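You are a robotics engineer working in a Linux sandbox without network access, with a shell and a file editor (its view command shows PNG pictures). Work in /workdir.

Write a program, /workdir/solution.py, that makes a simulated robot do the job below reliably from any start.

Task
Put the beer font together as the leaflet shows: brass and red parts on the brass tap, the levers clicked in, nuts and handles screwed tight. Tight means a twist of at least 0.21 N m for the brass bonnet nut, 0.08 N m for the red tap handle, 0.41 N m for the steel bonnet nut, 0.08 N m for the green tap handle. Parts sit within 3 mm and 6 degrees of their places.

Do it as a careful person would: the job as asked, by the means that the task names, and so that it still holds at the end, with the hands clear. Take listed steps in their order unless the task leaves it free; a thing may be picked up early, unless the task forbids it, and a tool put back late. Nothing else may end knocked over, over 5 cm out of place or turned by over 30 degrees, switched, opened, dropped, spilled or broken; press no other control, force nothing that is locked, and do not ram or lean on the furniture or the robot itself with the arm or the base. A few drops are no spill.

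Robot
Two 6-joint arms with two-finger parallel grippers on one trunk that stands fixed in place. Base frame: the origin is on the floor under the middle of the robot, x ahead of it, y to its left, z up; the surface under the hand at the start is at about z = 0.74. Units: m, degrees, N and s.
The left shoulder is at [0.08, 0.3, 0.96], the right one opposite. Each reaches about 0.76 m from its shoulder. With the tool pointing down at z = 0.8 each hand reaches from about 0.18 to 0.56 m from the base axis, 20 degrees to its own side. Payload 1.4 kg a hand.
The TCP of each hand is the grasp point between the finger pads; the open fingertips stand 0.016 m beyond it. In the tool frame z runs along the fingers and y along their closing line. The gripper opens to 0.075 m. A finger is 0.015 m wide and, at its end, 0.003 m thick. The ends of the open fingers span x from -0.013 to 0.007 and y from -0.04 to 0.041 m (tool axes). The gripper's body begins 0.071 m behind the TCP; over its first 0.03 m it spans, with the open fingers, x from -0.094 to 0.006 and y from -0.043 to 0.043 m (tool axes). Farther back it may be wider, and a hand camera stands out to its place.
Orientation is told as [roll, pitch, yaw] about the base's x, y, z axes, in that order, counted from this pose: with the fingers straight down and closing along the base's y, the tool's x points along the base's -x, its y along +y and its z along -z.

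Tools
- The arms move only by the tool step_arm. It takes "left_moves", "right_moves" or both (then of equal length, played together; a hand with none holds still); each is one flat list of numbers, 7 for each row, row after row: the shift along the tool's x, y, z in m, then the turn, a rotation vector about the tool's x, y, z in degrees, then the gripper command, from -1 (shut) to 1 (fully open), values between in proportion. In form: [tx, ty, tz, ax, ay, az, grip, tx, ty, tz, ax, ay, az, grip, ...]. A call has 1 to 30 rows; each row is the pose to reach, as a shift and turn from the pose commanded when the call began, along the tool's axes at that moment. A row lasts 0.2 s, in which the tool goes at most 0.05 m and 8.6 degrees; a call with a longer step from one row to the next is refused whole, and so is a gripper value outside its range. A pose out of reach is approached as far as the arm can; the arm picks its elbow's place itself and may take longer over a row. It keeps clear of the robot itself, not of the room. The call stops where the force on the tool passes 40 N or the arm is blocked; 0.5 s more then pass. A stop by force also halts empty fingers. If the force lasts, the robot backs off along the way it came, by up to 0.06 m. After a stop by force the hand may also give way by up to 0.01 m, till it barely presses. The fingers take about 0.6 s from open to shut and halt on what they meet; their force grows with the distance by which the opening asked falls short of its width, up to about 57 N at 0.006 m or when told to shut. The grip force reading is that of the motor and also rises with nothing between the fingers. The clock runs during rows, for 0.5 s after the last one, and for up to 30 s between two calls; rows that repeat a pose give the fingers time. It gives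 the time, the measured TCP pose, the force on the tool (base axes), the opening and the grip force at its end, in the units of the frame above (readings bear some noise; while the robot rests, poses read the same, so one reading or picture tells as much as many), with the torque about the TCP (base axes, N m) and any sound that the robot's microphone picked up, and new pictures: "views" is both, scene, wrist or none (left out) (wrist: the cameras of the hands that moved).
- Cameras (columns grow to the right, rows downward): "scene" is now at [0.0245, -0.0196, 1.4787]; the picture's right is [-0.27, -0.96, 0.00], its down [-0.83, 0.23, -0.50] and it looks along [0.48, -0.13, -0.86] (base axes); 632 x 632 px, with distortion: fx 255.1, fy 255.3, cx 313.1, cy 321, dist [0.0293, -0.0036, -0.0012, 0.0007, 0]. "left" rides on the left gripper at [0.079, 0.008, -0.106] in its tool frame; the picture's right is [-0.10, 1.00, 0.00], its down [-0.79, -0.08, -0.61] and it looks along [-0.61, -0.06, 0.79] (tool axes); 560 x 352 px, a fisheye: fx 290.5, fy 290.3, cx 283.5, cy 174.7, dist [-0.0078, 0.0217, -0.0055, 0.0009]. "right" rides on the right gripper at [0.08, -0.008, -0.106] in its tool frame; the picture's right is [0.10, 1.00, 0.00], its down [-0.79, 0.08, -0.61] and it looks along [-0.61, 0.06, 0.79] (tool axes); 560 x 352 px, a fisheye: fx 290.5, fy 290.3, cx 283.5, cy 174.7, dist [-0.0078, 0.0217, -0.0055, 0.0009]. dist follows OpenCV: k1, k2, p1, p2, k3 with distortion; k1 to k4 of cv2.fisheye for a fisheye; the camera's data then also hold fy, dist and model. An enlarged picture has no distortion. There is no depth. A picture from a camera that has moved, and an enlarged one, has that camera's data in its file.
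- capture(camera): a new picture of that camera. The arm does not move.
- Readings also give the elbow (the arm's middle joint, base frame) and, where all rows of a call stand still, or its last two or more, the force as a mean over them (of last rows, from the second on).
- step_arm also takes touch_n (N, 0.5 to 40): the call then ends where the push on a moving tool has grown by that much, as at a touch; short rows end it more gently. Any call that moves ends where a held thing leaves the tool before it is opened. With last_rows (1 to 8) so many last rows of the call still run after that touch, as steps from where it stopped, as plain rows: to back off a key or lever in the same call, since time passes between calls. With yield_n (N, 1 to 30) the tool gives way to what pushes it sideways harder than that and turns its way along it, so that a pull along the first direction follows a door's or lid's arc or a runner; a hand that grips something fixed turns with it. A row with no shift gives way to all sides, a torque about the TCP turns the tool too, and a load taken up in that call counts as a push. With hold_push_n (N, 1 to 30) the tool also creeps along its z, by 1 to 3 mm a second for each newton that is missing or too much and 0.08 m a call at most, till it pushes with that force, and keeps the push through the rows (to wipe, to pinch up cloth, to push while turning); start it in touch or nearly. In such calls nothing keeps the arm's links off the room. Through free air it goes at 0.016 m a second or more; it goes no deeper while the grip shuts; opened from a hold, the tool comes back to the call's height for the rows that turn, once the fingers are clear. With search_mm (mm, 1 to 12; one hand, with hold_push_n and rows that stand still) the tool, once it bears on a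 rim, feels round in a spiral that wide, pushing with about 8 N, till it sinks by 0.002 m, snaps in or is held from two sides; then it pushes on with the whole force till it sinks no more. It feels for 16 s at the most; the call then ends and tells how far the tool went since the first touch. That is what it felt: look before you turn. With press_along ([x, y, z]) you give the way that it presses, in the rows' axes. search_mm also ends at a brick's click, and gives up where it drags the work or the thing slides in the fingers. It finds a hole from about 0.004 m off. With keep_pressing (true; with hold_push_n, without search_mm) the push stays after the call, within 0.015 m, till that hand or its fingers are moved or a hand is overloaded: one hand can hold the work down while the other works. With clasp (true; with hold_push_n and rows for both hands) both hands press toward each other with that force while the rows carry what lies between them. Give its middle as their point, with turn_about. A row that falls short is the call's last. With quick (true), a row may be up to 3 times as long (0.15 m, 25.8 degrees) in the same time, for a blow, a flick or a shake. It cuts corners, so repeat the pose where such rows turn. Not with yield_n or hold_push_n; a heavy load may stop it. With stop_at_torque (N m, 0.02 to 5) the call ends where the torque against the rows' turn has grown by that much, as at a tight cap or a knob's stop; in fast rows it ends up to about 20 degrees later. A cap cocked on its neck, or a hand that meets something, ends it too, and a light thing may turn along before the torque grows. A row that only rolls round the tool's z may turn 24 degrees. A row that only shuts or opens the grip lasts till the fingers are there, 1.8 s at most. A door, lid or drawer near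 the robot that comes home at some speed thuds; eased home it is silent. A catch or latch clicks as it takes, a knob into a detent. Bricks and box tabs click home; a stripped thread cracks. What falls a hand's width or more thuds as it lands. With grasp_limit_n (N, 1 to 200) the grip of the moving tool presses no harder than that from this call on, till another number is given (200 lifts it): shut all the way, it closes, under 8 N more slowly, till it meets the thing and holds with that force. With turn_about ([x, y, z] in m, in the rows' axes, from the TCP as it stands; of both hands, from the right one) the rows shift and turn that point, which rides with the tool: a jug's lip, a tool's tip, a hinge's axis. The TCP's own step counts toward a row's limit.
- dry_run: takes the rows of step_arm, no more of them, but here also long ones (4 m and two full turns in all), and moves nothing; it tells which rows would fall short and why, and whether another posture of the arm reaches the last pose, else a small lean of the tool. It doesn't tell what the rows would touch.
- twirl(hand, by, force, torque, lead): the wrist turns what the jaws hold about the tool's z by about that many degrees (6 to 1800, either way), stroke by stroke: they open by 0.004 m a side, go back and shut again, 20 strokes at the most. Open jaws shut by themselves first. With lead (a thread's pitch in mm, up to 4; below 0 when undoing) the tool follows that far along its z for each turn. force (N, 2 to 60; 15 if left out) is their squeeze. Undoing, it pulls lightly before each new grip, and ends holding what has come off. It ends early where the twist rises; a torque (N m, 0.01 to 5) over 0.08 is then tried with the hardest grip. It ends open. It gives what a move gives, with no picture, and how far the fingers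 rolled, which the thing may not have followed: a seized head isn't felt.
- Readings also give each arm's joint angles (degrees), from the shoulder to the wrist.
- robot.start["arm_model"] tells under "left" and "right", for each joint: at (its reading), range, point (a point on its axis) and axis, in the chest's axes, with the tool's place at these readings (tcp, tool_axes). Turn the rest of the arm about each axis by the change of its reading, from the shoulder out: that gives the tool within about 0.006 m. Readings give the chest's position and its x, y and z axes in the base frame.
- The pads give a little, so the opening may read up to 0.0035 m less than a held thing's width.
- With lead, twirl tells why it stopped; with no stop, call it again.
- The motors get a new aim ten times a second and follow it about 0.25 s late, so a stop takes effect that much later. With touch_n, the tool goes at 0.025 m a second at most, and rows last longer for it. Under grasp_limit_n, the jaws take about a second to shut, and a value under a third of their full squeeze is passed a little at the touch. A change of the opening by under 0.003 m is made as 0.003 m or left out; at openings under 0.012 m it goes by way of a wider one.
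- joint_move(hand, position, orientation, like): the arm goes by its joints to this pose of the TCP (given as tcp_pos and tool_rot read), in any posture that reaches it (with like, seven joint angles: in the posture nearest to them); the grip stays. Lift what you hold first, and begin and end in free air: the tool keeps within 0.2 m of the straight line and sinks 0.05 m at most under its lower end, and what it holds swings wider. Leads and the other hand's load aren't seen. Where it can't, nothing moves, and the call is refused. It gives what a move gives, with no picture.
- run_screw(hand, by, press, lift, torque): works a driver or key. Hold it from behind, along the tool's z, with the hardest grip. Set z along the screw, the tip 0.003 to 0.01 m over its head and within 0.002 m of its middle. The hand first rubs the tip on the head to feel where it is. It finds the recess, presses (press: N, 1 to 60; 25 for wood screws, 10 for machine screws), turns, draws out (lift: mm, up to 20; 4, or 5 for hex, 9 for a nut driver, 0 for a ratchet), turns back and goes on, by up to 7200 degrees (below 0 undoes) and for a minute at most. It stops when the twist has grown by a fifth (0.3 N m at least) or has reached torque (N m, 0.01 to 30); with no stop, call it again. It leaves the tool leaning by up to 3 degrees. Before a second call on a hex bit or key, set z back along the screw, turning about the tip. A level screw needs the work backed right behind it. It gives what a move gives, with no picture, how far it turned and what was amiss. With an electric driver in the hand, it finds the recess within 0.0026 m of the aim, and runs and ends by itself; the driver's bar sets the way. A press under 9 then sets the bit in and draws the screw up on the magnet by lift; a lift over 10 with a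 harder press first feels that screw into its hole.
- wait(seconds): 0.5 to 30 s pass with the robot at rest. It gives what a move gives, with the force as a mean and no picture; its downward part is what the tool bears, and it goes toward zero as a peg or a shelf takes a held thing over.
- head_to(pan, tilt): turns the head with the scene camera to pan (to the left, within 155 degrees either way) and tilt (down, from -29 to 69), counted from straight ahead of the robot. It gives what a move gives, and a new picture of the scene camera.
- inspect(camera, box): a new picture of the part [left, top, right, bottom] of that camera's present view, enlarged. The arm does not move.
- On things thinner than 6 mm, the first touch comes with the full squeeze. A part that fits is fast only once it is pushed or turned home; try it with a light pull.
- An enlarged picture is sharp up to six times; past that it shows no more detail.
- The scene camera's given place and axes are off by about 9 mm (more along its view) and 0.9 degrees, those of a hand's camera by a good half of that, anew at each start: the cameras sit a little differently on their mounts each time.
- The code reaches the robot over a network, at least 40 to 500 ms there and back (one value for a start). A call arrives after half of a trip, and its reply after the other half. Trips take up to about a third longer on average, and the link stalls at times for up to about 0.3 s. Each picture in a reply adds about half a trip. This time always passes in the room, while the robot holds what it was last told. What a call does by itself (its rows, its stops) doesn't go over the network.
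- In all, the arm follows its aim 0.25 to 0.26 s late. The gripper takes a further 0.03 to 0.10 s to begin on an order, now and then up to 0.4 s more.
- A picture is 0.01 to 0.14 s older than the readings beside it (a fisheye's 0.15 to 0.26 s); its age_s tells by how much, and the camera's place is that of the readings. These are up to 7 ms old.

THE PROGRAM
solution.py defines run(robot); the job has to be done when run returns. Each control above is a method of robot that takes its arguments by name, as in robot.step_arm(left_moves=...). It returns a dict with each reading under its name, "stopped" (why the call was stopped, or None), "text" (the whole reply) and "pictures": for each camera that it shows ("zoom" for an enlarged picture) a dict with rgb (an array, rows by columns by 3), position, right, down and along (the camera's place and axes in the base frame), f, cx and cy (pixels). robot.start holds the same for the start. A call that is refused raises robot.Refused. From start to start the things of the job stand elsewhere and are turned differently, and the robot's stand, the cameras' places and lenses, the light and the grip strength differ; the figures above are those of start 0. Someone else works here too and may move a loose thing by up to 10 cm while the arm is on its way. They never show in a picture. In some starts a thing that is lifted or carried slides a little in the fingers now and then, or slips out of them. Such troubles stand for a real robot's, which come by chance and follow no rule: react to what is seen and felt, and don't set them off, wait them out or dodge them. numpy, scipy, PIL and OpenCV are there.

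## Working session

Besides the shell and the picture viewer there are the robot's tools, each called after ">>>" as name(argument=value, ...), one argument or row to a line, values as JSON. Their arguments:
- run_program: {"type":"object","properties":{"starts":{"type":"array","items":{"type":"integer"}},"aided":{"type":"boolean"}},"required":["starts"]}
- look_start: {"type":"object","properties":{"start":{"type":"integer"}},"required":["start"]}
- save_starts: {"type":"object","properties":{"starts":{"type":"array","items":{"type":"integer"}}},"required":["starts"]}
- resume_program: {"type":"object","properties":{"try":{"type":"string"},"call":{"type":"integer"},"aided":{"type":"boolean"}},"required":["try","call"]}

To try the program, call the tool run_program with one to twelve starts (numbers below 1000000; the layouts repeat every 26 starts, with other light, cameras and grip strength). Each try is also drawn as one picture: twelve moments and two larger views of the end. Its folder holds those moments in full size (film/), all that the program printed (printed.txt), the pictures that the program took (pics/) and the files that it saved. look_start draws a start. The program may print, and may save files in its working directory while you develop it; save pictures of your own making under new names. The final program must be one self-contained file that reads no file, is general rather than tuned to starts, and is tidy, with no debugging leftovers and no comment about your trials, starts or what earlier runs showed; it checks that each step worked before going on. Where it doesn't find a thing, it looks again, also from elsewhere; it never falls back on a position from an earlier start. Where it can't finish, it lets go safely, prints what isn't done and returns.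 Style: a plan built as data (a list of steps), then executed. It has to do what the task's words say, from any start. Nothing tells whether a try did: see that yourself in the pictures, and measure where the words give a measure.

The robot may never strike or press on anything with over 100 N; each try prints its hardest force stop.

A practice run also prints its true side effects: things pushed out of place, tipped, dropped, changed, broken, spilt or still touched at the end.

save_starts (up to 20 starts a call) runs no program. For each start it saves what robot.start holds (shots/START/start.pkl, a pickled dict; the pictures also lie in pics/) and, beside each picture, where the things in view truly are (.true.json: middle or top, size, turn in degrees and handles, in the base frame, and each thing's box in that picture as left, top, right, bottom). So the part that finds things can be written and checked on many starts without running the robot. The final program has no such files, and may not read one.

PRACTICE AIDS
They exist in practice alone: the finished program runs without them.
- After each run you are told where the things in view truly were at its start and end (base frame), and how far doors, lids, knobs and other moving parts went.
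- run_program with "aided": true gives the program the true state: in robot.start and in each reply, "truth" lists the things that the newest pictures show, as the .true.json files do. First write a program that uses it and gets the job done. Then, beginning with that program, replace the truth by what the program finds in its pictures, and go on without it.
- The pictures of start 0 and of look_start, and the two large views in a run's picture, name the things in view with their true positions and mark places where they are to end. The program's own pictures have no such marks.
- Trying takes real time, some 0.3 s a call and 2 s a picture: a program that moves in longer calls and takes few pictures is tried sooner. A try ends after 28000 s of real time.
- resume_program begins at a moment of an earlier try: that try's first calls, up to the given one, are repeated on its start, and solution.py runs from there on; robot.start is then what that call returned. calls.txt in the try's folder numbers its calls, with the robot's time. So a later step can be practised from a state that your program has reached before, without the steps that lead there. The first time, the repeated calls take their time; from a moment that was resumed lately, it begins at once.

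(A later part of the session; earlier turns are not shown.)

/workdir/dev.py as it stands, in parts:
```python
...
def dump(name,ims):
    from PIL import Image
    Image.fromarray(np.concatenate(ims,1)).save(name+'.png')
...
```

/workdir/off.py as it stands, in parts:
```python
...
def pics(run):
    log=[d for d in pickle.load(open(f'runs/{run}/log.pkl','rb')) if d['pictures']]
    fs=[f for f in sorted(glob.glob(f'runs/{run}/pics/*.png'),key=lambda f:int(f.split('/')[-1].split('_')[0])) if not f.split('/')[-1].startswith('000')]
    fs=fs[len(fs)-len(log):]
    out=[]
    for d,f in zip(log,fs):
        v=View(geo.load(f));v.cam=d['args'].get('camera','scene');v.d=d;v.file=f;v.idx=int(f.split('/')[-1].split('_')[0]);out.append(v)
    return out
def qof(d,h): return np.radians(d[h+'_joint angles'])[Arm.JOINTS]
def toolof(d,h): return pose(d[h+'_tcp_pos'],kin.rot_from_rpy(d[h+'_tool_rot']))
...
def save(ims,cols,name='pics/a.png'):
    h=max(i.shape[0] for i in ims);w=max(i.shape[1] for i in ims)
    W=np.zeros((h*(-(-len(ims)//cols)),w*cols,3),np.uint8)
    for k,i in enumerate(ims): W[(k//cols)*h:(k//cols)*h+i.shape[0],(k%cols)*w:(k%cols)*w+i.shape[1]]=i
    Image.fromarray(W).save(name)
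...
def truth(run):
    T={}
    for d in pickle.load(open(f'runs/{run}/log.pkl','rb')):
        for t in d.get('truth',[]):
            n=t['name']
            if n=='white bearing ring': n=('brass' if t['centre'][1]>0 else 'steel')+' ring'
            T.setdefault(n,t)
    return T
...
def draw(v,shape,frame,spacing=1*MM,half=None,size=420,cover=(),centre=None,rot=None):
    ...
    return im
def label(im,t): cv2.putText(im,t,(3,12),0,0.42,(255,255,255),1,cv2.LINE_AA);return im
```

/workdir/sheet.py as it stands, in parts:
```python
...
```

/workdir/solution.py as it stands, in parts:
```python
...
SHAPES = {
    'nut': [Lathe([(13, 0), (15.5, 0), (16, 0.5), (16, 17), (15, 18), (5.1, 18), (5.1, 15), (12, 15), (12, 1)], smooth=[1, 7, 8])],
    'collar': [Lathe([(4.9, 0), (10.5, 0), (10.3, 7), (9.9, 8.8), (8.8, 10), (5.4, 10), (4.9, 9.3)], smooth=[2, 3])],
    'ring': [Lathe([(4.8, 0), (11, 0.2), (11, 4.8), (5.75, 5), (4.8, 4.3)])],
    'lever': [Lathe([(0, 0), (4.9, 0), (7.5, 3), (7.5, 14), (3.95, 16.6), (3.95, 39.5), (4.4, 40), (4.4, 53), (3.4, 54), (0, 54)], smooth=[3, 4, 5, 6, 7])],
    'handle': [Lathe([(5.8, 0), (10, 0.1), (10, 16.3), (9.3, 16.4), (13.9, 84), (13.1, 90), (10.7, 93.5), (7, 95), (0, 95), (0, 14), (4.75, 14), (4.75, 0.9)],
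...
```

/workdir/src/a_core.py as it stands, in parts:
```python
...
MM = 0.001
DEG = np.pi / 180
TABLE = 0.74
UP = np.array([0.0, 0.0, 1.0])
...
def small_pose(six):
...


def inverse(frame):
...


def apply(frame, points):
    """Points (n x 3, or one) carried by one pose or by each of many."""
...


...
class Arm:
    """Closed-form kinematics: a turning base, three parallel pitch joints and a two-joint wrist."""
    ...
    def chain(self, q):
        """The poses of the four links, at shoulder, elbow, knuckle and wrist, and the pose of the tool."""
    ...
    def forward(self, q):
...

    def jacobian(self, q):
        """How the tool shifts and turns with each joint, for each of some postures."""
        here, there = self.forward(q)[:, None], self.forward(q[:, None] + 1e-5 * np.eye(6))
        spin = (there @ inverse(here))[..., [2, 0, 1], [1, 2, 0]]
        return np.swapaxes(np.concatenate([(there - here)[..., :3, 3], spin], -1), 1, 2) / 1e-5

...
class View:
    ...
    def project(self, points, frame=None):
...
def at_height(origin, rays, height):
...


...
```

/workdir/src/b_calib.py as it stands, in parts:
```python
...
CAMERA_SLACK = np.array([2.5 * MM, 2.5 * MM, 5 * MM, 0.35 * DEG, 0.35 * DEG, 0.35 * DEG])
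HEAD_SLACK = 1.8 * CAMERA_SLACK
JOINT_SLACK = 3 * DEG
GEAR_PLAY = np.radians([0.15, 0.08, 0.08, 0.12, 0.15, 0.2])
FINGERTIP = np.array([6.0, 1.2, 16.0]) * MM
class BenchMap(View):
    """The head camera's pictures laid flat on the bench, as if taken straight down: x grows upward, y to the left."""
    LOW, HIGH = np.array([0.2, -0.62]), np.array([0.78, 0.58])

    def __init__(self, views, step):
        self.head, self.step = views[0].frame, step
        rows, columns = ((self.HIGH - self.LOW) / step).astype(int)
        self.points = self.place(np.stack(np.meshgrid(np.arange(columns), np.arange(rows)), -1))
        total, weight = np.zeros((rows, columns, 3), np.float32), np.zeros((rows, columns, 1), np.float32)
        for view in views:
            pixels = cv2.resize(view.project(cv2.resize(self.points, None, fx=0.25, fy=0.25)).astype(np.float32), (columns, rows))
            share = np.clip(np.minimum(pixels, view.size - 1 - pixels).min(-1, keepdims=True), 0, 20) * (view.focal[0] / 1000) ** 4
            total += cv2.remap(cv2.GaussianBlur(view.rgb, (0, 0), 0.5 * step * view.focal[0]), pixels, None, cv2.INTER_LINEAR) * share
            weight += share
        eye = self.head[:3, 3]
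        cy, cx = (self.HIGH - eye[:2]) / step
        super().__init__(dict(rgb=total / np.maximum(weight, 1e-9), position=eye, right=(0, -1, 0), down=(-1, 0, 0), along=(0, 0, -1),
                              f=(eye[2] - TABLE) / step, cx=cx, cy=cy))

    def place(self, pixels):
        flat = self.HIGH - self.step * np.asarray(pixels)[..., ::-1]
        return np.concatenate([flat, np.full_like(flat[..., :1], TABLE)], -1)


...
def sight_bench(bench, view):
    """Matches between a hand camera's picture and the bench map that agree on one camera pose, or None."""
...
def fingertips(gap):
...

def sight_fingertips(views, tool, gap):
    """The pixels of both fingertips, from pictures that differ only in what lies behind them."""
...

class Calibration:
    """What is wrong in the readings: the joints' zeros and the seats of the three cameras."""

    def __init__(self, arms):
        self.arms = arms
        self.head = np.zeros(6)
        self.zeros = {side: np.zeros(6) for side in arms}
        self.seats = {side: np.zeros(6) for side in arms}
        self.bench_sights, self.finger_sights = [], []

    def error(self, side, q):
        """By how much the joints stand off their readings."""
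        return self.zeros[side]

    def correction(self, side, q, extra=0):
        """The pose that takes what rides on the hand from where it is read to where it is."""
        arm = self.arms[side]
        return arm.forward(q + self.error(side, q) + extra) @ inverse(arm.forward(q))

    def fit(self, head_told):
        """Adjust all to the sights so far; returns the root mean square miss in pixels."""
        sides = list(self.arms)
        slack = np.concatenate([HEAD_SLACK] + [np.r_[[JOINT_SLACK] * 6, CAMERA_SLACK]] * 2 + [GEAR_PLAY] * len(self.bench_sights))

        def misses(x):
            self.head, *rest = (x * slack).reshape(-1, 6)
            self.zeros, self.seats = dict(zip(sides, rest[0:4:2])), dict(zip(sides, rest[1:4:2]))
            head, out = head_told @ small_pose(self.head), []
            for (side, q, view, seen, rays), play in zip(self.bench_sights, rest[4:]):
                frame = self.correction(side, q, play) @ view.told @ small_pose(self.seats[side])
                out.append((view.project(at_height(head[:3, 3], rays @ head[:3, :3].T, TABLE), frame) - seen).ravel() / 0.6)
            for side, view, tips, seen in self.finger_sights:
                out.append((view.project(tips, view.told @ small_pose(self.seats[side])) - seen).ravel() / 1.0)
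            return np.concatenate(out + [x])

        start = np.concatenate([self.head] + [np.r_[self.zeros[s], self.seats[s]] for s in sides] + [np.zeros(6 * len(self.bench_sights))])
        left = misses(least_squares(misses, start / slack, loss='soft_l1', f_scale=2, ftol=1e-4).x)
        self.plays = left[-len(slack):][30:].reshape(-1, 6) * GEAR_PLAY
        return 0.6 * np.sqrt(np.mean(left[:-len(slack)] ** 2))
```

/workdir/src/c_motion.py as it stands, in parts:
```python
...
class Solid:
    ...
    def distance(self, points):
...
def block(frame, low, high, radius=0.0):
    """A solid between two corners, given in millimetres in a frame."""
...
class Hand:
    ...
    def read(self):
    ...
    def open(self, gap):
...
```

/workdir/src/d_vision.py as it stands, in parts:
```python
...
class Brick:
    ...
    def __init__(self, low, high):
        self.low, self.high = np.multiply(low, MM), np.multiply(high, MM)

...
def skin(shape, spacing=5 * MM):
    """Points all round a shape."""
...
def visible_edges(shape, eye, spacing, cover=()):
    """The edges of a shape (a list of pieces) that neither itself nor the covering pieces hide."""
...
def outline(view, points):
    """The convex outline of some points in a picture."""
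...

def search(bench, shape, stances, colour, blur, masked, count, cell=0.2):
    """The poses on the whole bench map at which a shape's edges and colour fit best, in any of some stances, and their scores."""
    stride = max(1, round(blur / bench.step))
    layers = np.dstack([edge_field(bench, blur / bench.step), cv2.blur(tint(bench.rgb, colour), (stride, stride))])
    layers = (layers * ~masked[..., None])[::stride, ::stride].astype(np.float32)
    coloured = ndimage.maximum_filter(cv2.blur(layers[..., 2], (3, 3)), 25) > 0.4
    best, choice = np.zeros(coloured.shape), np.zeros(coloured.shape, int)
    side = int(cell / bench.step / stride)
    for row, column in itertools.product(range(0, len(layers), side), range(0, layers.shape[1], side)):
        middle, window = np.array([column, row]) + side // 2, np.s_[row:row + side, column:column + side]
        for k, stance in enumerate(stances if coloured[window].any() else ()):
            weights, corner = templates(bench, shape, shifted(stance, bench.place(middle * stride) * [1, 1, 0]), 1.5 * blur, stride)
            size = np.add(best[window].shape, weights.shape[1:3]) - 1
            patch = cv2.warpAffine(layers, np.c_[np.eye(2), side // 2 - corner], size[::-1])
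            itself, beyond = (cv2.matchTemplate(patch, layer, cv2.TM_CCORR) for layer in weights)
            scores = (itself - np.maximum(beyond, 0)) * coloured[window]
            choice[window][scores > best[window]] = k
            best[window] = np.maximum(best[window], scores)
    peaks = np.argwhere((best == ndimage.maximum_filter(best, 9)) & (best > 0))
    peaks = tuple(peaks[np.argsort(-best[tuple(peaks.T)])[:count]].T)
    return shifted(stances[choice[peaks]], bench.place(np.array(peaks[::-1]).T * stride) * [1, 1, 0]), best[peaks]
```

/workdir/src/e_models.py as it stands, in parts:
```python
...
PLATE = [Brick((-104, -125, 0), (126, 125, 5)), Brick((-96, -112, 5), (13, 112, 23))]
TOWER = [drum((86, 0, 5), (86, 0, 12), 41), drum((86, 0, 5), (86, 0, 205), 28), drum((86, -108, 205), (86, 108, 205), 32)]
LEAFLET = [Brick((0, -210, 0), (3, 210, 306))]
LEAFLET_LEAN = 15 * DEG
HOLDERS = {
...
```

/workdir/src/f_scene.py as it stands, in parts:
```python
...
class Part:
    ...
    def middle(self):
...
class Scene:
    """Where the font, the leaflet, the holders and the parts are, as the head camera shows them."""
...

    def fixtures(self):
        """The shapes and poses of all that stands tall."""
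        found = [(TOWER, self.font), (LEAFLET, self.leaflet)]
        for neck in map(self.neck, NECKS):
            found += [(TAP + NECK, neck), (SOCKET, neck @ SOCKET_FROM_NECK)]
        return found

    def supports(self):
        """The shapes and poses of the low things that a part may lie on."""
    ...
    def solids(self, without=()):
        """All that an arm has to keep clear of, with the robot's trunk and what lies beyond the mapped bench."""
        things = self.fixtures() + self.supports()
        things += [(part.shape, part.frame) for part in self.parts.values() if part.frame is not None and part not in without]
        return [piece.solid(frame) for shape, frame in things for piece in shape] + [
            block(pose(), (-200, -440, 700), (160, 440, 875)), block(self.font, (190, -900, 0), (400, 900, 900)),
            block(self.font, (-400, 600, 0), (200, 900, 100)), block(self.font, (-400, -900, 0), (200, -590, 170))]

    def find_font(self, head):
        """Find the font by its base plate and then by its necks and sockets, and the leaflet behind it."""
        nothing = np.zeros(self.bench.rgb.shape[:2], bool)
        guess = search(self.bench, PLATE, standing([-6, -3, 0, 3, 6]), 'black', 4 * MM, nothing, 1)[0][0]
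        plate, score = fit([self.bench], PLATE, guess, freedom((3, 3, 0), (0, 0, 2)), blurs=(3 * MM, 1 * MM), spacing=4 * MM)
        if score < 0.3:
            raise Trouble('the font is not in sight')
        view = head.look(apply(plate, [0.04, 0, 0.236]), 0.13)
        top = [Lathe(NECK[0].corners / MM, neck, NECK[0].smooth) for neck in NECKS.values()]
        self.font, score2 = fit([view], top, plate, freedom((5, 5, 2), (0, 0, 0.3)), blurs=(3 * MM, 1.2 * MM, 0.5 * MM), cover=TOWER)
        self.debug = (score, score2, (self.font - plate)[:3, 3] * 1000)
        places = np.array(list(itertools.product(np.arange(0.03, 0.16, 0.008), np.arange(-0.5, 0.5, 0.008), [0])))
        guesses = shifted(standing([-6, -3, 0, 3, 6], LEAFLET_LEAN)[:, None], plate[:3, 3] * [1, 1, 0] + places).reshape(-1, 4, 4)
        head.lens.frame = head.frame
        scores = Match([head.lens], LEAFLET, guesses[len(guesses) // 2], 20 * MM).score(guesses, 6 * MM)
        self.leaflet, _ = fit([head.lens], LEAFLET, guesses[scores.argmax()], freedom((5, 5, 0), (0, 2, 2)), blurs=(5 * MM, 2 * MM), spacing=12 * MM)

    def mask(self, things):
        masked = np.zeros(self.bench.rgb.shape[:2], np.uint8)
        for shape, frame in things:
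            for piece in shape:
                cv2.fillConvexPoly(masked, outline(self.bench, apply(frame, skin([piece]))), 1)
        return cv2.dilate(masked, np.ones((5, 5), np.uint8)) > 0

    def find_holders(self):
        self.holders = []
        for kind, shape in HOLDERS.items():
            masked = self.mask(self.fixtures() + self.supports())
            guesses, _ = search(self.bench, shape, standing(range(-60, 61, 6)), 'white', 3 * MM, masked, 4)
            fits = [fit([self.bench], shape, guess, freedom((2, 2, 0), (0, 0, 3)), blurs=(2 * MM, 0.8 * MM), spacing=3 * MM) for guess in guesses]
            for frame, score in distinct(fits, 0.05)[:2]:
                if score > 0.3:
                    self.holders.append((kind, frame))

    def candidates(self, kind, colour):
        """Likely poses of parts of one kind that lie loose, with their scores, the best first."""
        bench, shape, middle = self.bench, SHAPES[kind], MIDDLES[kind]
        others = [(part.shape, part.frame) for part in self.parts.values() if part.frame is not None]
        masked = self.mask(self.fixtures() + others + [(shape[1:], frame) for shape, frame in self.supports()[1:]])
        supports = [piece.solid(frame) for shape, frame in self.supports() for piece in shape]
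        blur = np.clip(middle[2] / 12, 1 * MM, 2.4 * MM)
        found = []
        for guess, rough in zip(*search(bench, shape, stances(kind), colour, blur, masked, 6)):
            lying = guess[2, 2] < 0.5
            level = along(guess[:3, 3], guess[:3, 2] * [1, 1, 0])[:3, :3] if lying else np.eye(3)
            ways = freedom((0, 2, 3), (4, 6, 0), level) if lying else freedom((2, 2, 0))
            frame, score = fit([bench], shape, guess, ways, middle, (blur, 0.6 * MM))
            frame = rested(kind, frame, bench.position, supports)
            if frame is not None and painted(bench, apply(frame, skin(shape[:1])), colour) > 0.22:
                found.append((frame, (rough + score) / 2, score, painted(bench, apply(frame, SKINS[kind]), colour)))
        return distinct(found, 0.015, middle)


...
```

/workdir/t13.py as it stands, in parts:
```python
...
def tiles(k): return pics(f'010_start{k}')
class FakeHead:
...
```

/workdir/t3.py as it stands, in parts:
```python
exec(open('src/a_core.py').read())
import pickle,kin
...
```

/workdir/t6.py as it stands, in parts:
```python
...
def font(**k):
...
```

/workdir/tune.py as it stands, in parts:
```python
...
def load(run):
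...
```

```bash
cd /workdir && cat > t15.py <<'E'
from t13 import *
import os
def scene(k):
    V=tiles(k);sc=Scene();sc.bench=BenchMap(V[1:9],0.0008);f=f'pics/sc{k}.pkl'
    if os.path.exists(f): sc.font,sc.leaflet,sc.holders,fr=pickle.load(open(f,'rb'))
    else:
        sc.find_font(FakeHead(V));sc.find_holders();fr={}
        for kind in('handle','nut','collar'):
            for tap in NECKS: p=sc.parts[kind,tap];p.frame=fr[kind,tap]=sc.candidates(kind,p.colour)[0][0]
        pickle.dump((sc.font,sc.leaflet,sc.holders,fr),open(f,'wb'))
    for key in fr: sc.parts[key].frame=fr[key]
    return sc
if __name__=='__main__':
  ims=[]
  for k in map(int,sys.argv[1:]):
    sc=scene(k);T=truth(f'010_start{k}');r=sc.candidates('lever','steel');sc.bench.rgb=sc.bench.rgb.astype(np.uint8)
    for P,s,e,p in (r+r+r+r)[:5]: ims.append(label(draw(sc.bench,SHAPES['lever'],P,3*MM,55,200),'%d: %.2f %.2f %.1f %s'%(k,2*s-e,e,p,'*'*int(np.linalg.norm(apply(P,MIDDLES['lever'])-T['steel tap lever']['centre'])<0.04))))
  save(ims,5,'pics/a%s.png'%sys.argv[1])
E
export OMP_NUM_THREADS=1 OPENBLAS_NUM_THREADS=1; (python3 t15.py 7 8 10 &  python3 t15.py 15 30 32; wait); python3 -c "
from PIL import Image;import numpy as np
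Image.fromarray(np.concatenate([np.array(Image.open(f'pics/a{k}.png')) for k in(7,15)],1)).save('pics/a.png')"
```

```text
(no output)
```

View /workdir/pics/a.png

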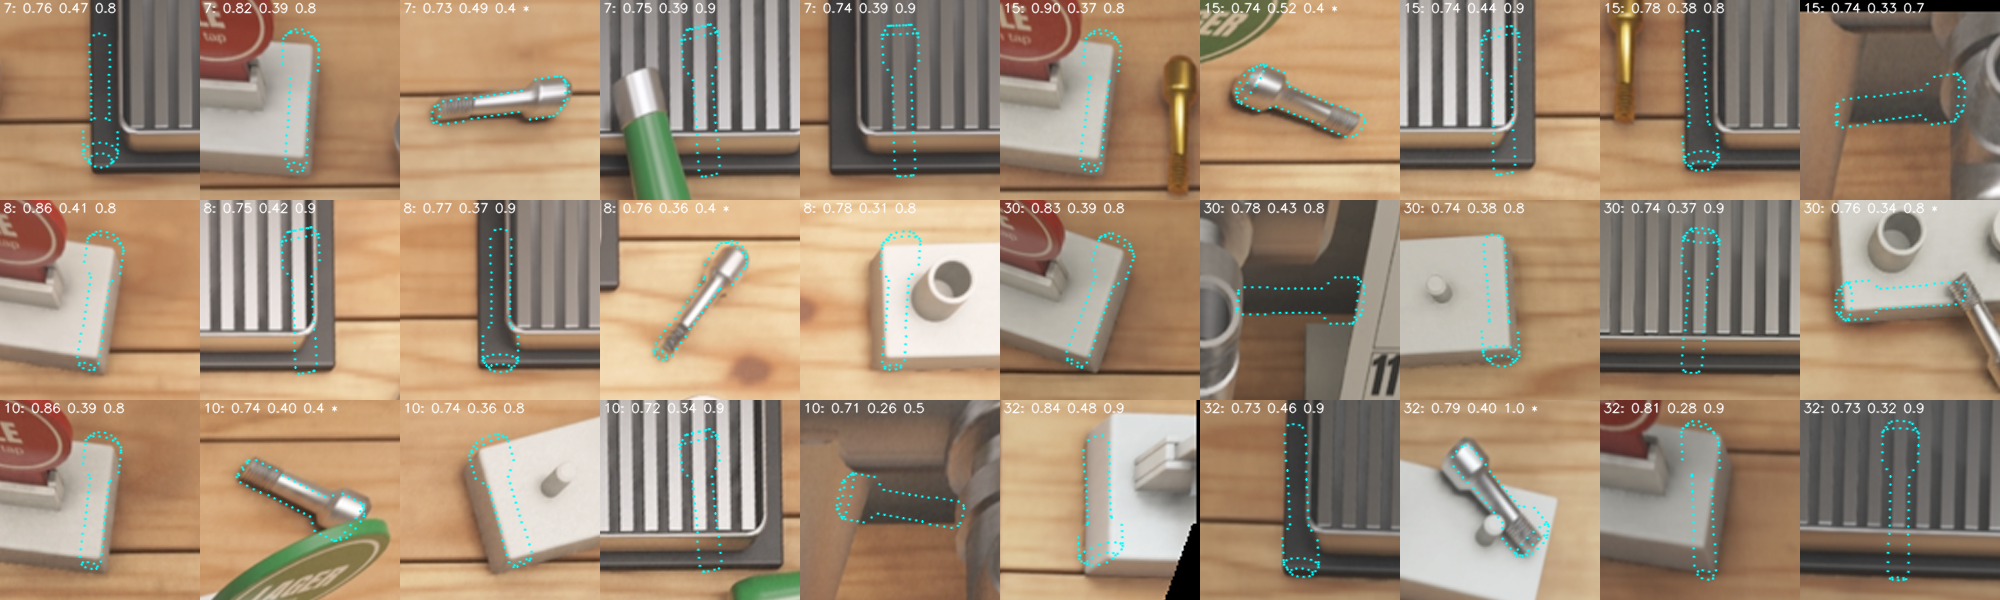

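```bash
cd /workdir && python3 - <<'E'
s=open('src/d_vision.py').read()
s=s.replace("def search(bench, shape, stances, colour, blur, masked, count, cell=0.2):","def search(bench, shape, stances, colour, blur, count, trust=1.0, cell=0.2):")
s=s.replace('''in any of some stances, and their scores."""
    stride''','''in any of some stances, and their scores.

    Trust weighs the two layers of the edge field and the colour, pixel by pixel.
    """
    stride''')
s=s.replace('''    layers = (layers * ~masked[..., None])[::stride, ::stride].astype(np.float32)
    coloured = ndimage.maximum_filter(cv2.blur(layers[..., 2], (3, 3)), 25) > 0.4
''','''    coloured = ndimage.maximum_filter(cv2.blur(layers[::stride, ::stride, 2], (3, 3)), 25) > 0.4
    layers = (layers * trust)[::stride, ::stride].astype(np.float32)
''')
open('src/d_vision.py','w').write(s)
s=open('src/f_scene.py').read()
s=s.replace('''        nothing = np.zeros(self.bench.rgb.shape[:2], bool)
''','').replace("4 * MM, nothing, 1)","4 * MM, 1)")
a=s.index('    def mask(');b=s.index('    def find_holders')
s=s[:a]+'''    def trust(self, colour, known=()):
        """Weights that take from the bench map what the things found so far account for."""
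        bench = self.bench
        out = np.ones(bench.rgb.shape, np.float32)
        for shape, frame in self.supports():
            for piece in shape:
                hull = outline(bench, apply(frame, skin([piece])))
                cv2.fillConvexPoly(out, hull, (*[0.6 if piece is PLATE[1] else 1] * 2, colour not in ('steel', 'white')))
            for pixel in bench.project(apply(frame, visible_edges(shape, apply(inverse(frame), bench.position), 2 * MM)[0])):
                cv2.circle(out, np.round(pixel).astype(int), 3, (0.25, 0.25, colour not in ('steel', 'white')), -1)
        for shape, frame in self.fixtures() + list(known):
            for piece in shape:
                hull = outline(bench, apply(frame, skin([piece])))
                cv2.polylines(cv2.fillConvexPoly(out, hull, 0), [hull], True, 0, 4)
        return out * (bench.points[..., :1] < self.font[0, 3] + WALL * MM)

'''+s[b:]
s=s.replace('''            masked = self.mask(self.fixtures() + self.supports())
''','').replace("'white', 3 * MM, masked, 4)","'white', 3 * MM, 4, self.trust('white', self.supports()))")
s=s.replace('''        masked = self.mask(self.fixtures() + others + [(shape[1:], frame) for shape, frame in self.supports()[1:]])
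''','''        trust = self.trust(colour, others + [(holder[1:], frame) for holder, frame in self.supports()[1:]])
''').replace("colour, blur, masked, 6)","colour, blur, 5, trust)").replace("(190, -900, 0)","(WALL, -900, 0)").replace("(rough + score) / 2","0.6 * rough + 0.4 * score")
open('src/f_scene.py','w').write(s)
s=open('src/e_models.py').read()
s=s.replace("LEAFLET = [","WALL = 190\nLEAFLET = [").replace("15 * DEG","13.5 * DEG")
open('src/e_models.py','w').write(s)
E
sed -i 's/2\*s-e,e,p/s,e,p/; s/(r+r+r+r)\[:5\]/(r+r+r+r)[:3]/; s/save(ims,5/save(ims,9/' t15.py
export OMP_NUM_THREADS=1 OPENBLAS_NUM_THREADS=1; (python3 t15.py 7 8 10 9 11 12 &  python3 t15.py 15 30 32 13 14 31; wait); python3 -c "
from PIL import Image;import numpy as np
Image.fromarray(np.concatenate([np.array(Image.open(f'pics/a{k}.png')) for k in(7,15)],0)).save('pics/a.png')"
```

```text
(no output)
```

View /workdir/pics/a.png

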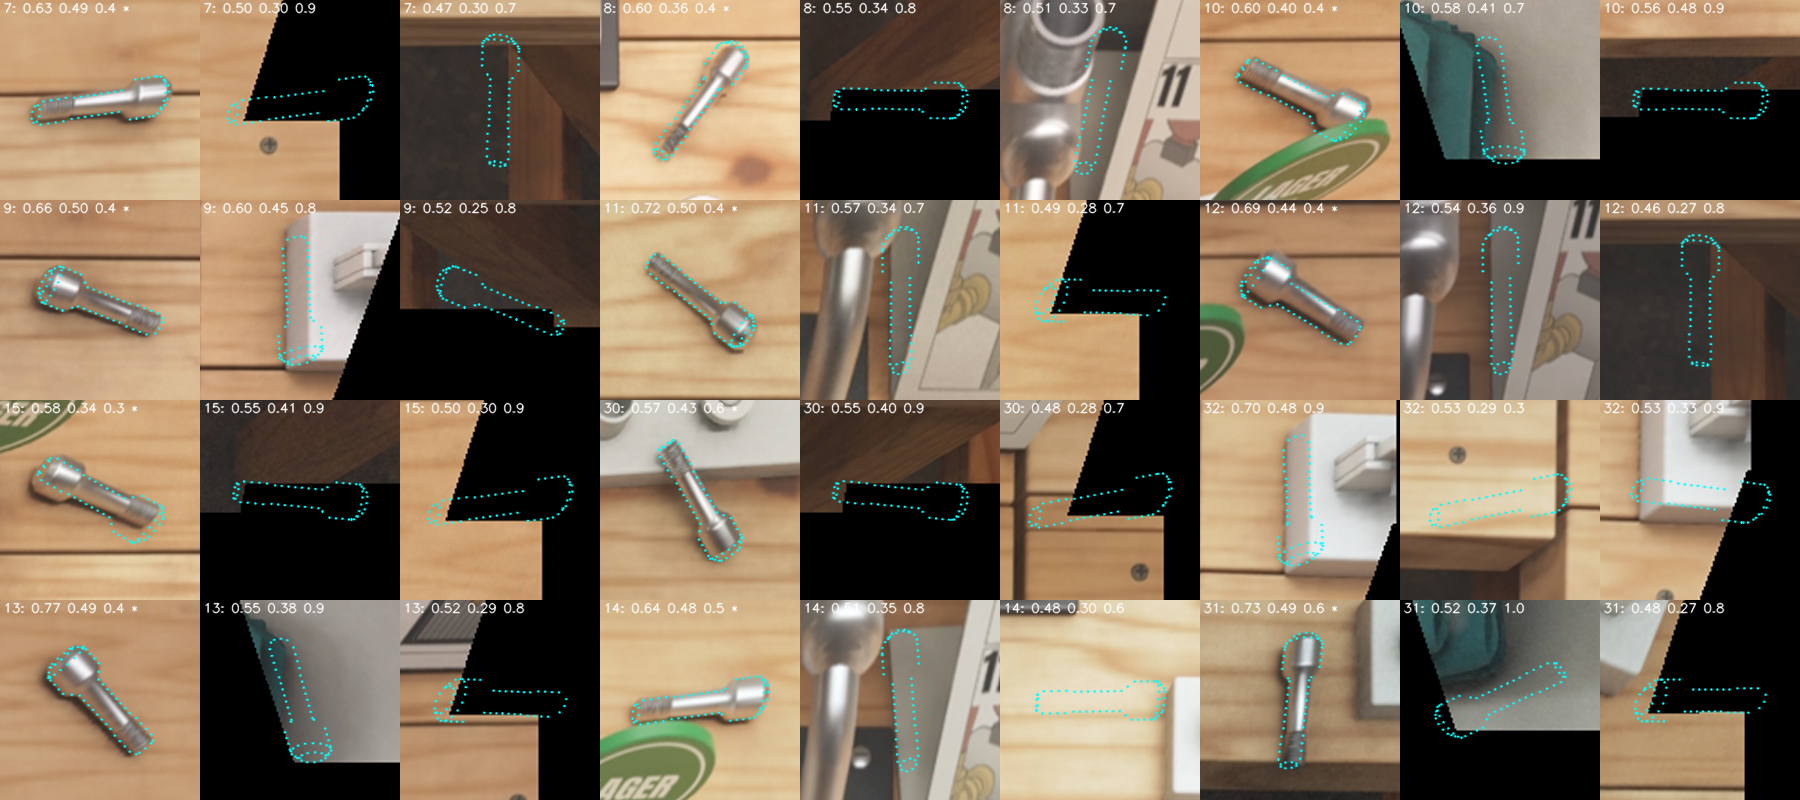

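```bash
cd /workdir && python3 - <<'E'
s=open('src/b_calib.py').read()
s=s.replace('''    LOW, HIGH = np.array([0.2, -0.62]), np.array([0.78, 0.58])

    def __init__(self, views, step):
        self.head, self.step = views[0].frame, step
        rows, columns = ((self.HIGH - self.LOW) / step).astype(int)
''','''
    def __init__(self, views, middle, half, step):
        self.head, self.step, self.high = views[0].frame, step, np.add(middle[:2], half)
        rows, columns = 4 * (np.array(half) / step / 2).astype(int)
''').replace('self.HIGH','self.high')
s=s.replace('''        eye = self.head[:3, 3]
''','''        self.seen = cv2.erode(np.float32(weight > 0), np.ones((9, 9), np.uint8))
        eye = self.head[:3, 3]
''')
a=s.index('class Calibration');s=s[:a]+'''class Calibration:
    """What is wrong in the readings: the joints' zeros, their give under the hand's weight, and the seats of the cameras."""

    def __init__(self, arms):
        self.arms = arms
        self.head, self.flex = np.zeros(6), FLEX
        self.zeros = {side: np.zeros(6) for side in arms}
        self.seats = {side: np.zeros(6) for side in arms}
        self.bench_sights, self.finger_sights = [], []

    def error(self, side, q):
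        """By how much the joints stand off their readings."""
        return self.zeros[side] + self.flex * self.arms[side].levers(q)

    def correction(self, side, q):
        """The pose that takes what rides on the hand from where it is read to where it is."""
        arm = self.arms[side]
        return arm.forward(q + self.error(side, q)) @ inverse(arm.forward(q))

    def fit(self, head_told):
        """Adjust all to the sights so far; returns the root mean square miss in pixels."""
        sides = list(self.arms)
        slack = np.concatenate([HEAD_SLACK, FLEX_SLACK] + [np.r_[[JOINT_SLACK] * 6, CAMERA_SLACK]] * 2 + [GEAR_PLAY] * len(self.bench_sights))
        fixed = [(self.arms[side].levers(q), inverse(self.arms[side].forward(q)) @ view.told) for side, q, view, _, _ in self.bench_sights]

        def misses(x):
            self.head, flex, *rest = (x * slack).reshape(-1, 6)
            self.flex, self.zeros, self.seats = FLEX + flex, dict(zip(sides, rest[0:4:2])), dict(zip(sides, rest[1:4:2]))
            head, seats, out = head_told @ small_pose(self.head), {side: small_pose(self.seats[side]) for side in sides}, []
            for (side, q, view, seen, rays), (levers, mount), play in zip(self.bench_sights, fixed, rest[4:]):
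                frame = self.arms[side].forward(q + self.zeros[side] + self.flex * levers + play) @ mount @ seats[side]
                out.append((view.project(at_height(head[:3, 3], rays @ head[:3, :3].T, TABLE), frame) - seen).ravel() / 0.6)
            for side, view, tips, seen in self.finger_sights:
                out.append((view.project(tips, view.told @ seats[side]) - seen).ravel() / 1.0)
            return np.concatenate(out + [x])

        start = np.concatenate([self.head, self.flex - FLEX] + [np.r_[self.zeros[s], self.seats[s]] for s in sides] + [np.zeros(6 * len(self.bench_sights))])
        left = misses(least_squares(misses, start / slack, loss='soft_l1', f_scale=2, ftol=1e-4).x)
        self.plays = left[-len(slack):][36:].reshape(-1, 6) * GEAR_PLAY
        return 0.6 * np.sqrt(np.mean(left[:-len(slack)] ** 2))
'''
s=s.replace("GEAR_PLAY =","FLEX = np.array([0, 0.03, 0.05, 0.2, 0.1, 0])\nFLEX_SLACK = np.array([1e-6, 0.1, 0.1, 0.3, 0.3, 1e-6])\nGEAR_PLAY =")
open('src/b_calib.py','w').write(s)
s=open('src/a_core.py').read()
s=s.replace('''    def jacobian(self, q):''','''    def levers(self, q):
        """The lever of the hand's weight about each joint."""
        links, tool = self.chain(q)
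        weight = apply(tool, np.array([-0.03, 0, -0.13]))
        axes = [link[..., :3, 1] for link in links[:3]] + [self.signs[1] * links[3][..., :3, 0]]
        levers = [(np.cross(UP, weight - link[..., :3, 3]) * axis).sum(-1) for link, axis in zip(links, axes)]
        return np.stack([0 * levers[0], *levers, 0 * levers[0]], -1)

    def jacobian(self, q):''')
open('src/a_core.py','w').write(s)
s=open('src/f_scene.py').read()
s=s.replace("        return out * (bench.points[..., :1] < self.font[0, 3] + WALL * MM)","        return out * (bench.seen * (self.area().distance(bench.points) < 0))[..., None]")
s=s.replace('''    def fixtures(self):''','''    def area(self, inset=0):
        """The stretch of bench round the font on which the parts lie."""
        return block(self.font, (-235 + inset, -560 + inset, -50), (WALL - inset, 560 - inset, 50))

    def fixtures(self):''')
open('src/f_scene.py','w').write(s)
E
sed -i 's/BenchMap(V\[1:9\],0.0008)/BenchMap(V[1:9],(0.49,-0.02),(0.29,0.6),0.0008)/' t13.py t15.py; cat t3.py t4.py | cut -c1-250
```

```text
exec(open('src/a_core.py').read())
import pickle,kin
np.set_printoptions(precision=4,suppress=True,linewidth=200)
S=pickle.load(open('shots/0/start.pkl','rb'))
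log=pickle.load(open('runs/008_start0/log.pkl','rb'))
for h in('left','right'):
    a=Arm(S,h);print(a.base,a.links,a.reach,a.signs)
    E=[]
    for d in log:
        q=np.radians(d[h+'_joint angles'])[a.JOINTS];T=pose(d[h+'_tcp_pos'],kin.rot_from_rpy(d[h+'_tool_rot']))
        E.append(np.r_[(a.forward(q)[:3,3]-T[:3,3])*1000,np.degrees(a.solve(T)-q)])
    print(np.nanmax(np.abs(E),0),np.nanmean(E,0))
from off import *
V=pics('008_start0');S=pickle.load(open('shots/0/start.pkl','rb'))
cal=Calibration({h:Arm(S,h) for h in('left','right')})
tiles=[v for v in V if 4<=v.idx<=11]
t=time.time();bench=BenchMap(tiles,(0.22,-0.62),(0.72,0.4),0.001);print(time.time()-t)
for v in V:
    if v.model=='fisheye' and v.idx<100:
        s=sight_bench(bench,v);print(v.idx,s and len(s[0]),end='; ')
        if s: cal.bench_sights.append((v.cam,qof(v.d,v.cam),v,*s))
print(time.time()-t)
def rep():
    print(cal.fit(tiles[0].told),time.time()-t);k=np.r_[[1000]*3,[1/DEG]*3]
    H=tiles[0].told@small_pose(cal.head)
    print('head',cal.head*k,(H[:3,3]-tiles[0].told[:3,3])*1000)
    for h in cal.arms: print(h,cal.zeros[h]/DEG,cal.seats[h]*k)
rep();print(cal.plays/DEG)
for v in V:
    if v.idx in(45,48,87,89):
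        h=v.cam;s=sight_fingertips([v],toolof(v.d,h),v.d[h+'_finger_gap']);tips=apply(toolof(v.d,h),fingertips(v.d[h+'_finger_gap']))
        print(v.idx,v.focal,v.d[h+'_finger_gap'],s if s is None else s.ravel(),v.project(tips,v.told@small_pose(cal.seats[h])).ravel())
        if s is not None and v.idx in (45,87): cal.finger_sights.append((h,v,tips,s))
rep()
pickle.dump((cal.head,cal.zeros,cal.seats),open('cal008.pkl','wb'))
```

```bash
cd /workdir && cat > t16.py <<'E'
from off import *
import sys,os
np.set_printoptions(precision=2,suppress=True,linewidth=200)
def calib(k,pr=True):
    run=f'007_start{k}' if k else '008_start0'
    V=pics(run);S=pickle.load(open(f'shots/{k}/start.pkl','rb'));cal=Calibration({h:Arm(S,h) for h in('left','right')})
    tiles=[v for v in V if v.cam=='scene' and not v.model][:8];f=f'pics/sights{k}.pkl'
    if os.path.exists(f): sg=pickle.load(open(f,'rb'))
    else:
        bench=BenchMap(tiles,(0.48,-0.05),(0.27,0.56),0.001);sg={v.idx:sight_bench(bench,v) for v in V if v.model=='fisheye'};pickle.dump(sg,open(f,'wb'))
    for v in V:
        if sg.get(v.idx): cal.bench_sights.append((v.cam,qof(v.d,v.cam),v,*sg[v.idx]))
    t=time.time();r=cal.fit(tiles[0].told);K=np.r_[[1000]*3,[1/DEG]*3]
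    if pr: print(k,len(cal.bench_sights),'of',len(sg),'rms %.2f %.0fs'%(r,time.time()-t),'flex',cal.flex[1:5],'play',np.sqrt((cal.plays**2).mean(0))/DEG,'\n   ',cal.zeros['left']/DEG,cal.seats['left']*K,cal.zeros['right']/DEG,cal.seats['right']*K)
    return cal,V
if __name__=='__main__':
    for k in map(int,sys.argv[1:]): calib(k)
E
export OMP_NUM_THREADS=1 OPENBLAS_NUM_THREADS=1; (python3 t16.py 0 1 2 3 >o1.txt &  python3 t16.py 4 5 6 >o2.txt; wait); cat o1.txt o2.txt
```

```text
0 18 of 26 rms 0.25 3s flex [-0.    0.    0.16  0.13] play [0.06 0.06 0.05 0.06 0.13 0.04] 
    [-1.24  0.08 -0.27 -0.06 -1.04 -0.35] [ 0.57  1.07 -6.65  0.05 -0.03 -0.05] [ 1.39 -0.16 -0.   -2.81  1.35 -0.35] [ 3.92 -1.88 -3.41 -0.46 -0.05 -0.22]
1 19 of 20 rms 0.25 5s flex [0.   0.04 0.09 0.06] play [0.07 0.07 0.04 0.08 0.28 0.09] 
    [-0.15  0.13 -0.41  2.09  0.93  0.84] [-0.77  0.89 -9.8  -0.28 -0.15 -0.09] [ 0.7   0.01 -0.18  0.82  1.27  1.01] [-1.63 -1.24 -4.05 -0.44 -0.12  0.01]
2 19 of 20 rms 0.29 4s flex [-0.01  0.06  0.04  0.1 ] play [0.08 0.07 0.04 0.06 0.2  0.12] 
    [-0.2   0.34 -1.14  0.95  0.29 -2.91] [ 2.6   0.37  5.09 -0.12  0.02 -0.06] [ 0.03  0.72 -1.67  1.27  0.35 -3.21] [ 2.9   1.19 -1.08 -0.06  0.01 -0.18]
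3 19 of 20 rms 0.24 5s flex [0.01 0.02 0.14 0.16] play [0.06 0.06 0.04 0.05 0.19 0.09] 
    [-2.28  0.29 -0.4   3.17 -0.27 -1.41] [ 2.36  7.66  5.04 -0.16  0.3   0.14] [ 2.01 -0.27 -0.33 -1.61 -0.29 -3.71] [ 6.59 -1.57 -0.2  -0.3   0.32 -0.04]
4 14 of 20 rms 0.24 2s flex [ 0.02 -0.01  0.17  0.18] play [0.06 0.03 0.03 0.05 0.06 0.05] 
    [-2.56 -0.77  1.21  2.38 -1.01  2.18] [-1.31  0.39  0.04 -0.22  0.    0.03] [ 3.38 -0.89  0.47 -2.71  2.64 -3.63] [-0.54  2.24 -7.04  0.14  0.27  0.18]
5 14 of 20 rms 0.29 3s flex [0.   0.02 0.08 0.06] play [0.08 0.06 0.04 0.07 0.2  0.14] 
    [-0.23  0.3  -0.26  1.73  0.74  2.79] [-5.79  1.55  4.52  0.21 -0.    0.16] [ 0.67 -0.4   0.23  0.1   0.92 -5.23] [ 0.17  9.06 -5.95 -0.34 -0.35 -0.37]
6 19 of 20 rms 0.25 4s flex [0.01 0.   0.13 0.18] play [0.08 0.05 0.03 0.06 0.13 0.08] 
    [ 0.22  0.02 -0.4   0.77  1.94  2.03] [-3.51  0.66 -2.25 -0.32  0.06  0.18] [ 0.53 -0.4   0.2  -1.49  0.11 -1.03] [ 2.23  1.67 -4.92 -0.01  0.29  0.08]
```

```bash
cd /workdir && cat > t17.py <<'E'
from t16 import *
def run2(k,mode):
    cal,V=calib(k,False);sides=list(cal.arms);head_told=[v for v in V if v.cam=='scene' and not v.model][0].told
    S2=np.radians([1e-6,.3,.3,.5,.5,.5])*(mode>0)+1e-9;FS=FLEX_SLACK*(1e-6 if mode==2 else 1)
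    slack=np.concatenate([HEAD_SLACK,FS,S2]+[np.r_[[JOINT_SLACK]*6,CAMERA_SLACK]]*2+[GEAR_PLAY]*len(cal.bench_sights))
    def lev(side,q):
        l=cal.arms[side].levers(q);T=cal.arms[side].forward(q);l[5]=cal.arms[side].signs[2]*np.cross(UP,T[:3,0]*-0.03)@-T[:3,2];return l
    fixed=[(lev(s,q),inverse(cal.arms[s].forward(q))@v.told) for s,q,v,_,_ in cal.bench_sights]
    def misses(x):
        hd,flex,pl,*rest=(x*slack).reshape(-1,6);z=dict(zip(sides,rest[0:4:2]));se=dict(zip(sides,rest[1:4:2]));head=head_told@small_pose(hd);out=[]
        for (s,q,v,seen,rays),(l,m),play in zip(cal.bench_sights,fixed,rest[4:]):
            fr=cal.arms[s].forward(q+z[s]+flex*l+pl*np.tanh(l/0.008)+play)@m@small_pose(se[s])
            out.append((v.project(at_height(head[:3,3],rays@head[:3,:3].T,TABLE),fr)-seen).ravel()/0.6)
        return np.concatenate(out+[x])
    r=least_squares(misses,np.zeros(len(slack)),loss='soft_l1',f_scale=2,ftol=1e-5);X=(r.x*slack).reshape(-1,6)
    print(k,mode,'cost %.0f'%r.cost,'flex',X[1][1:5],'pl',X[2][1:]/DEG,'play',np.sqrt((X[7:]**2).mean(0))/DEG,X[4][:3]*1000,X[6][:3]*1000)
for k in map(int,sys.argv[1:]):
    for mode in (0,1): run2(k,mode)
E
export OMP_NUM_THREADS=1 OPENBLAS_NUM_THREADS=1; (python3 t17.py 0 1 2 3 >o1.txt &  python3 t17.py 4 5 6 >o2.txt; wait); cat o1.txt o2.txt
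```

```text
0 0 cost 225 flex [-0.   -0.    0.16  0.12] pl [-0.  0.  0.  0. -0.] play [0.06 0.06 0.05 0.06 0.13 0.04] [ 0.57  1.1  -6.69] [ 3.92 -1.85 -3.45]
0 1 cost 224 flex [-0.   -0.    0.22 -0.  ] pl [ 0.   -0.   -0.13  0.11  0.  ] play [0.06 0.06 0.05 0.05 0.12 0.04] [ 0.56  0.99 -6.71] [ 3.92 -1.92 -3.53]
1 0 cost 259 flex [-0.    0.04  0.09  0.05] pl [-0. -0. -0. -0. -0.] play [0.07 0.07 0.04 0.08 0.28 0.09] [-0.77  0.91 -9.83] [-1.63 -1.22 -4.08]
1 1 cost 259 flex [0.   0.04 0.14 0.02] pl [ 0.   -0.01 -0.08  0.03  0.01] play [0.07 0.07 0.04 0.08 0.28 0.09] [-0.76  0.88 -9.81] [-1.64 -1.22 -4.1 ]
2 0 cost 320 flex [-0.01  0.06  0.04  0.09] pl [-0.  0.  0. -0. -0.] play [0.08 0.07 0.04 0.06 0.2  0.12] [2.59 0.4  5.05] [ 2.89  1.21 -1.11]
2 1 cost 320 flex [-0.01  0.06  0.09  0.02] pl [ 0.01 -0.03 -0.08  0.07  0.02] play [0.08 0.08 0.04 0.06 0.2  0.12] [2.6  0.37 5.07] [ 2.89  1.21 -1.13]
3 0 cost 242 flex [0.01 0.02 0.14 0.15] pl [ 0.  0.  0. -0. -0.] play [0.06 0.06 0.04 0.05 0.19 0.09] [2.36 7.68 5.02] [ 6.58 -1.55 -0.23]
3 1 cost 242 flex [0.01 0.02 0.14 0.01] pl [ 0.   -0.01 -0.01  0.12  0.07] play [0.05 0.06 0.04 0.05 0.19 0.09] [2.36 7.7  4.98] [ 6.57 -1.53 -0.28]
4 0 cost 166 flex [ 0.02 -0.02  0.17  0.16] pl [ 0.  0. -0.  0. -0.] play [0.06 0.03 0.03 0.05 0.06 0.05] [-1.32  0.41 -0.  ] [-0.55  2.26 -7.07]
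4 1 cost 165 flex [ 0.02 -0.01  0.23  0.09] pl [-0.01  0.02 -0.13  0.08  0.02] play [0.07 0.03 0.03 0.04 0.07 0.05] [-1.29  0.45  0.03] [-0.6   2.17 -6.87]
5 0 cost 250 flex [-0.    0.02  0.08  0.05] pl [ 0.  0.  0.  0. -0.] play [0.08 0.06 0.04 0.07 0.2  0.14] [-5.7   1.5   4.33] [ 0.17  9.07 -5.99]
5 1 cost 250 flex [-0.    0.02  0.13  0.04] pl [-0.    0.   -0.09  0.01 -0.08] play [0.08 0.06 0.04 0.06 0.2  0.14] [-5.72  1.46  4.52] [ 0.16  9.03 -5.87]
6 0 cost 248 flex [ 0.01 -0.    0.13  0.17] pl [ 0.  0. -0. -0.  0.] play [0.08 0.05 0.03 0.06 0.13 0.08] [-3.52  0.68 -2.29] [ 2.22  1.69 -4.96]
6 1 cost 247 flex [0.01 0.   0.21 0.01] pl [-0.   -0.   -0.13  0.14  0.01] play [0.08 0.05 0.03 0.05 0.13 0.08] [-3.49  0.62 -2.19] [ 2.2   1.67 -4.94]
```

```bash
cd /workdir && sed -i 's/^FLEX = .*/FLEX = np.array([0, 0.005, 0.02, 0.13, 0.12, 0])/; s/^FLEX_SLACK = .*/FLEX_SLACK = np.array([1e-6, 0.01, 0.025, 0.05, 0.05, 1e-6])/; s/^CAMERA_SLACK = .*/CAMERA_SLACK = np.array([3 * MM, 3 * MM, 5 * MM, 0.3 * DEG, 0.3 * DEG, 0.3 * DEG])/; s/^GEAR_PLAY = .*/GEAR_PLAY = np.radians([0.1, 0.08, 0.06, 0.1, 0.25, 0.15])/' src/b_calib.py && cat > t17.py <<'E'
from t16 import *
ims=[]
for k in map(int,sys.argv[1:]):
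    cal,V=calib(k,False)
    for h in('left','right'):
        W=[v for v in V if v.cam==h and v.model=='fisheye' and v.d[h+'_finger_gap']>0.07][:9]
        Z=[v for v in V if v.cam==h and not v.model and v.d[h+'_finger_gap']>0.07][:1]
        for vs in (W,Z):
            v=vs[-1];T=toolof(v.d,h);g=v.d[h+'_finger_gap'];s=sight_fingertips(vs,T,g)
            if s is None: print(k,h,'none',end=' | ');continue
            v.frame=inverse(T)@v.told@small_pose(cal.seats[h])
            r=least_squares(lambda d:(v.project(fingertips(g)+d*MM)-s).ravel(),np.zeros(3));print(k,h,r.x,'%.2f'%np.abs(r.fun).max(),end=' | ')
            if k in(1,4) :
                im=np.max([x.rgb for x in vs],0).copy()
                for u in s:
                    n=int(v.focal[0]*0.09);c=cv2.resize(cv2.getRectSubPix(im,(2*n+1,2*n+1),tuple(map(float,u))),(200,200),interpolation=cv2.INTER_CUBIC);c=(255*(c/255)**.6).astype(np.uint8);cv2.circle(c,(100,100),2,(0,255,255),-1);ims.append(c)
        print()
save(ims,8,'pics/a%s.png'%sys.argv[1])
E
export OMP_NUM_THREADS=1 OPENBLAS_NUM_THREADS=1; (python3 t17.py 0 1 2 3 >o1.txt &  python3 t17.py 4 5 6 >o2.txt; wait); cat o1.txt o2.txt;  python3 -c "
from PIL import Image;import numpy as np
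Image.fromarray(np.concatenate([np.array(Image.open(f'pics/a{k}.png')) for k in(0,4)],0)).save('pics/a.png')"
```

```text
0 left [-1.47  0.46 -1.29] 0.02 | 0 left [-2.1   0.65 -0.5 ] 0.15 | 
0 right [ 0.29 -0.39 -2.21] 0.45 | 0 right none | 
1 left [-0.85  1.1  -1.15] 0.48 | 4 left [-0.47  0.27 -1.03] 0.17 | Traceback (most recent call last):
  File "/workdir/t17.py", line 9, in <module>
    v=vs[-1];T=toolof(v.d,h);g=v.d[h+'_finger_gap'];s=sight_fingertips(vs,T,g)
      ~~^^^^
IndexError: list index out of range
Traceback (most recent call last):
  File "/workdir/t17.py", line 9, in <module>
    v=vs[-1];T=toolof(v.d,h);g=v.d[h+'_finger_gap'];s=sight_fingertips(vs,T,g)
      ~~^^^^
IndexError: list index out of range
Traceback (most recent call last):
  File "<string>", line 3, in <module>
    Image.fromarray(np.concatenate([np.array(Image.open(f'pics/a{k}.png')) for k in(0,4)],0)).save('pics/a.png')
                                             ~~~~~~~~~~^^^^^^^^^^^^^^^^^^
FileNotFoundError: [Errno 2] No such file or directory: 'pics/a0.png'
```

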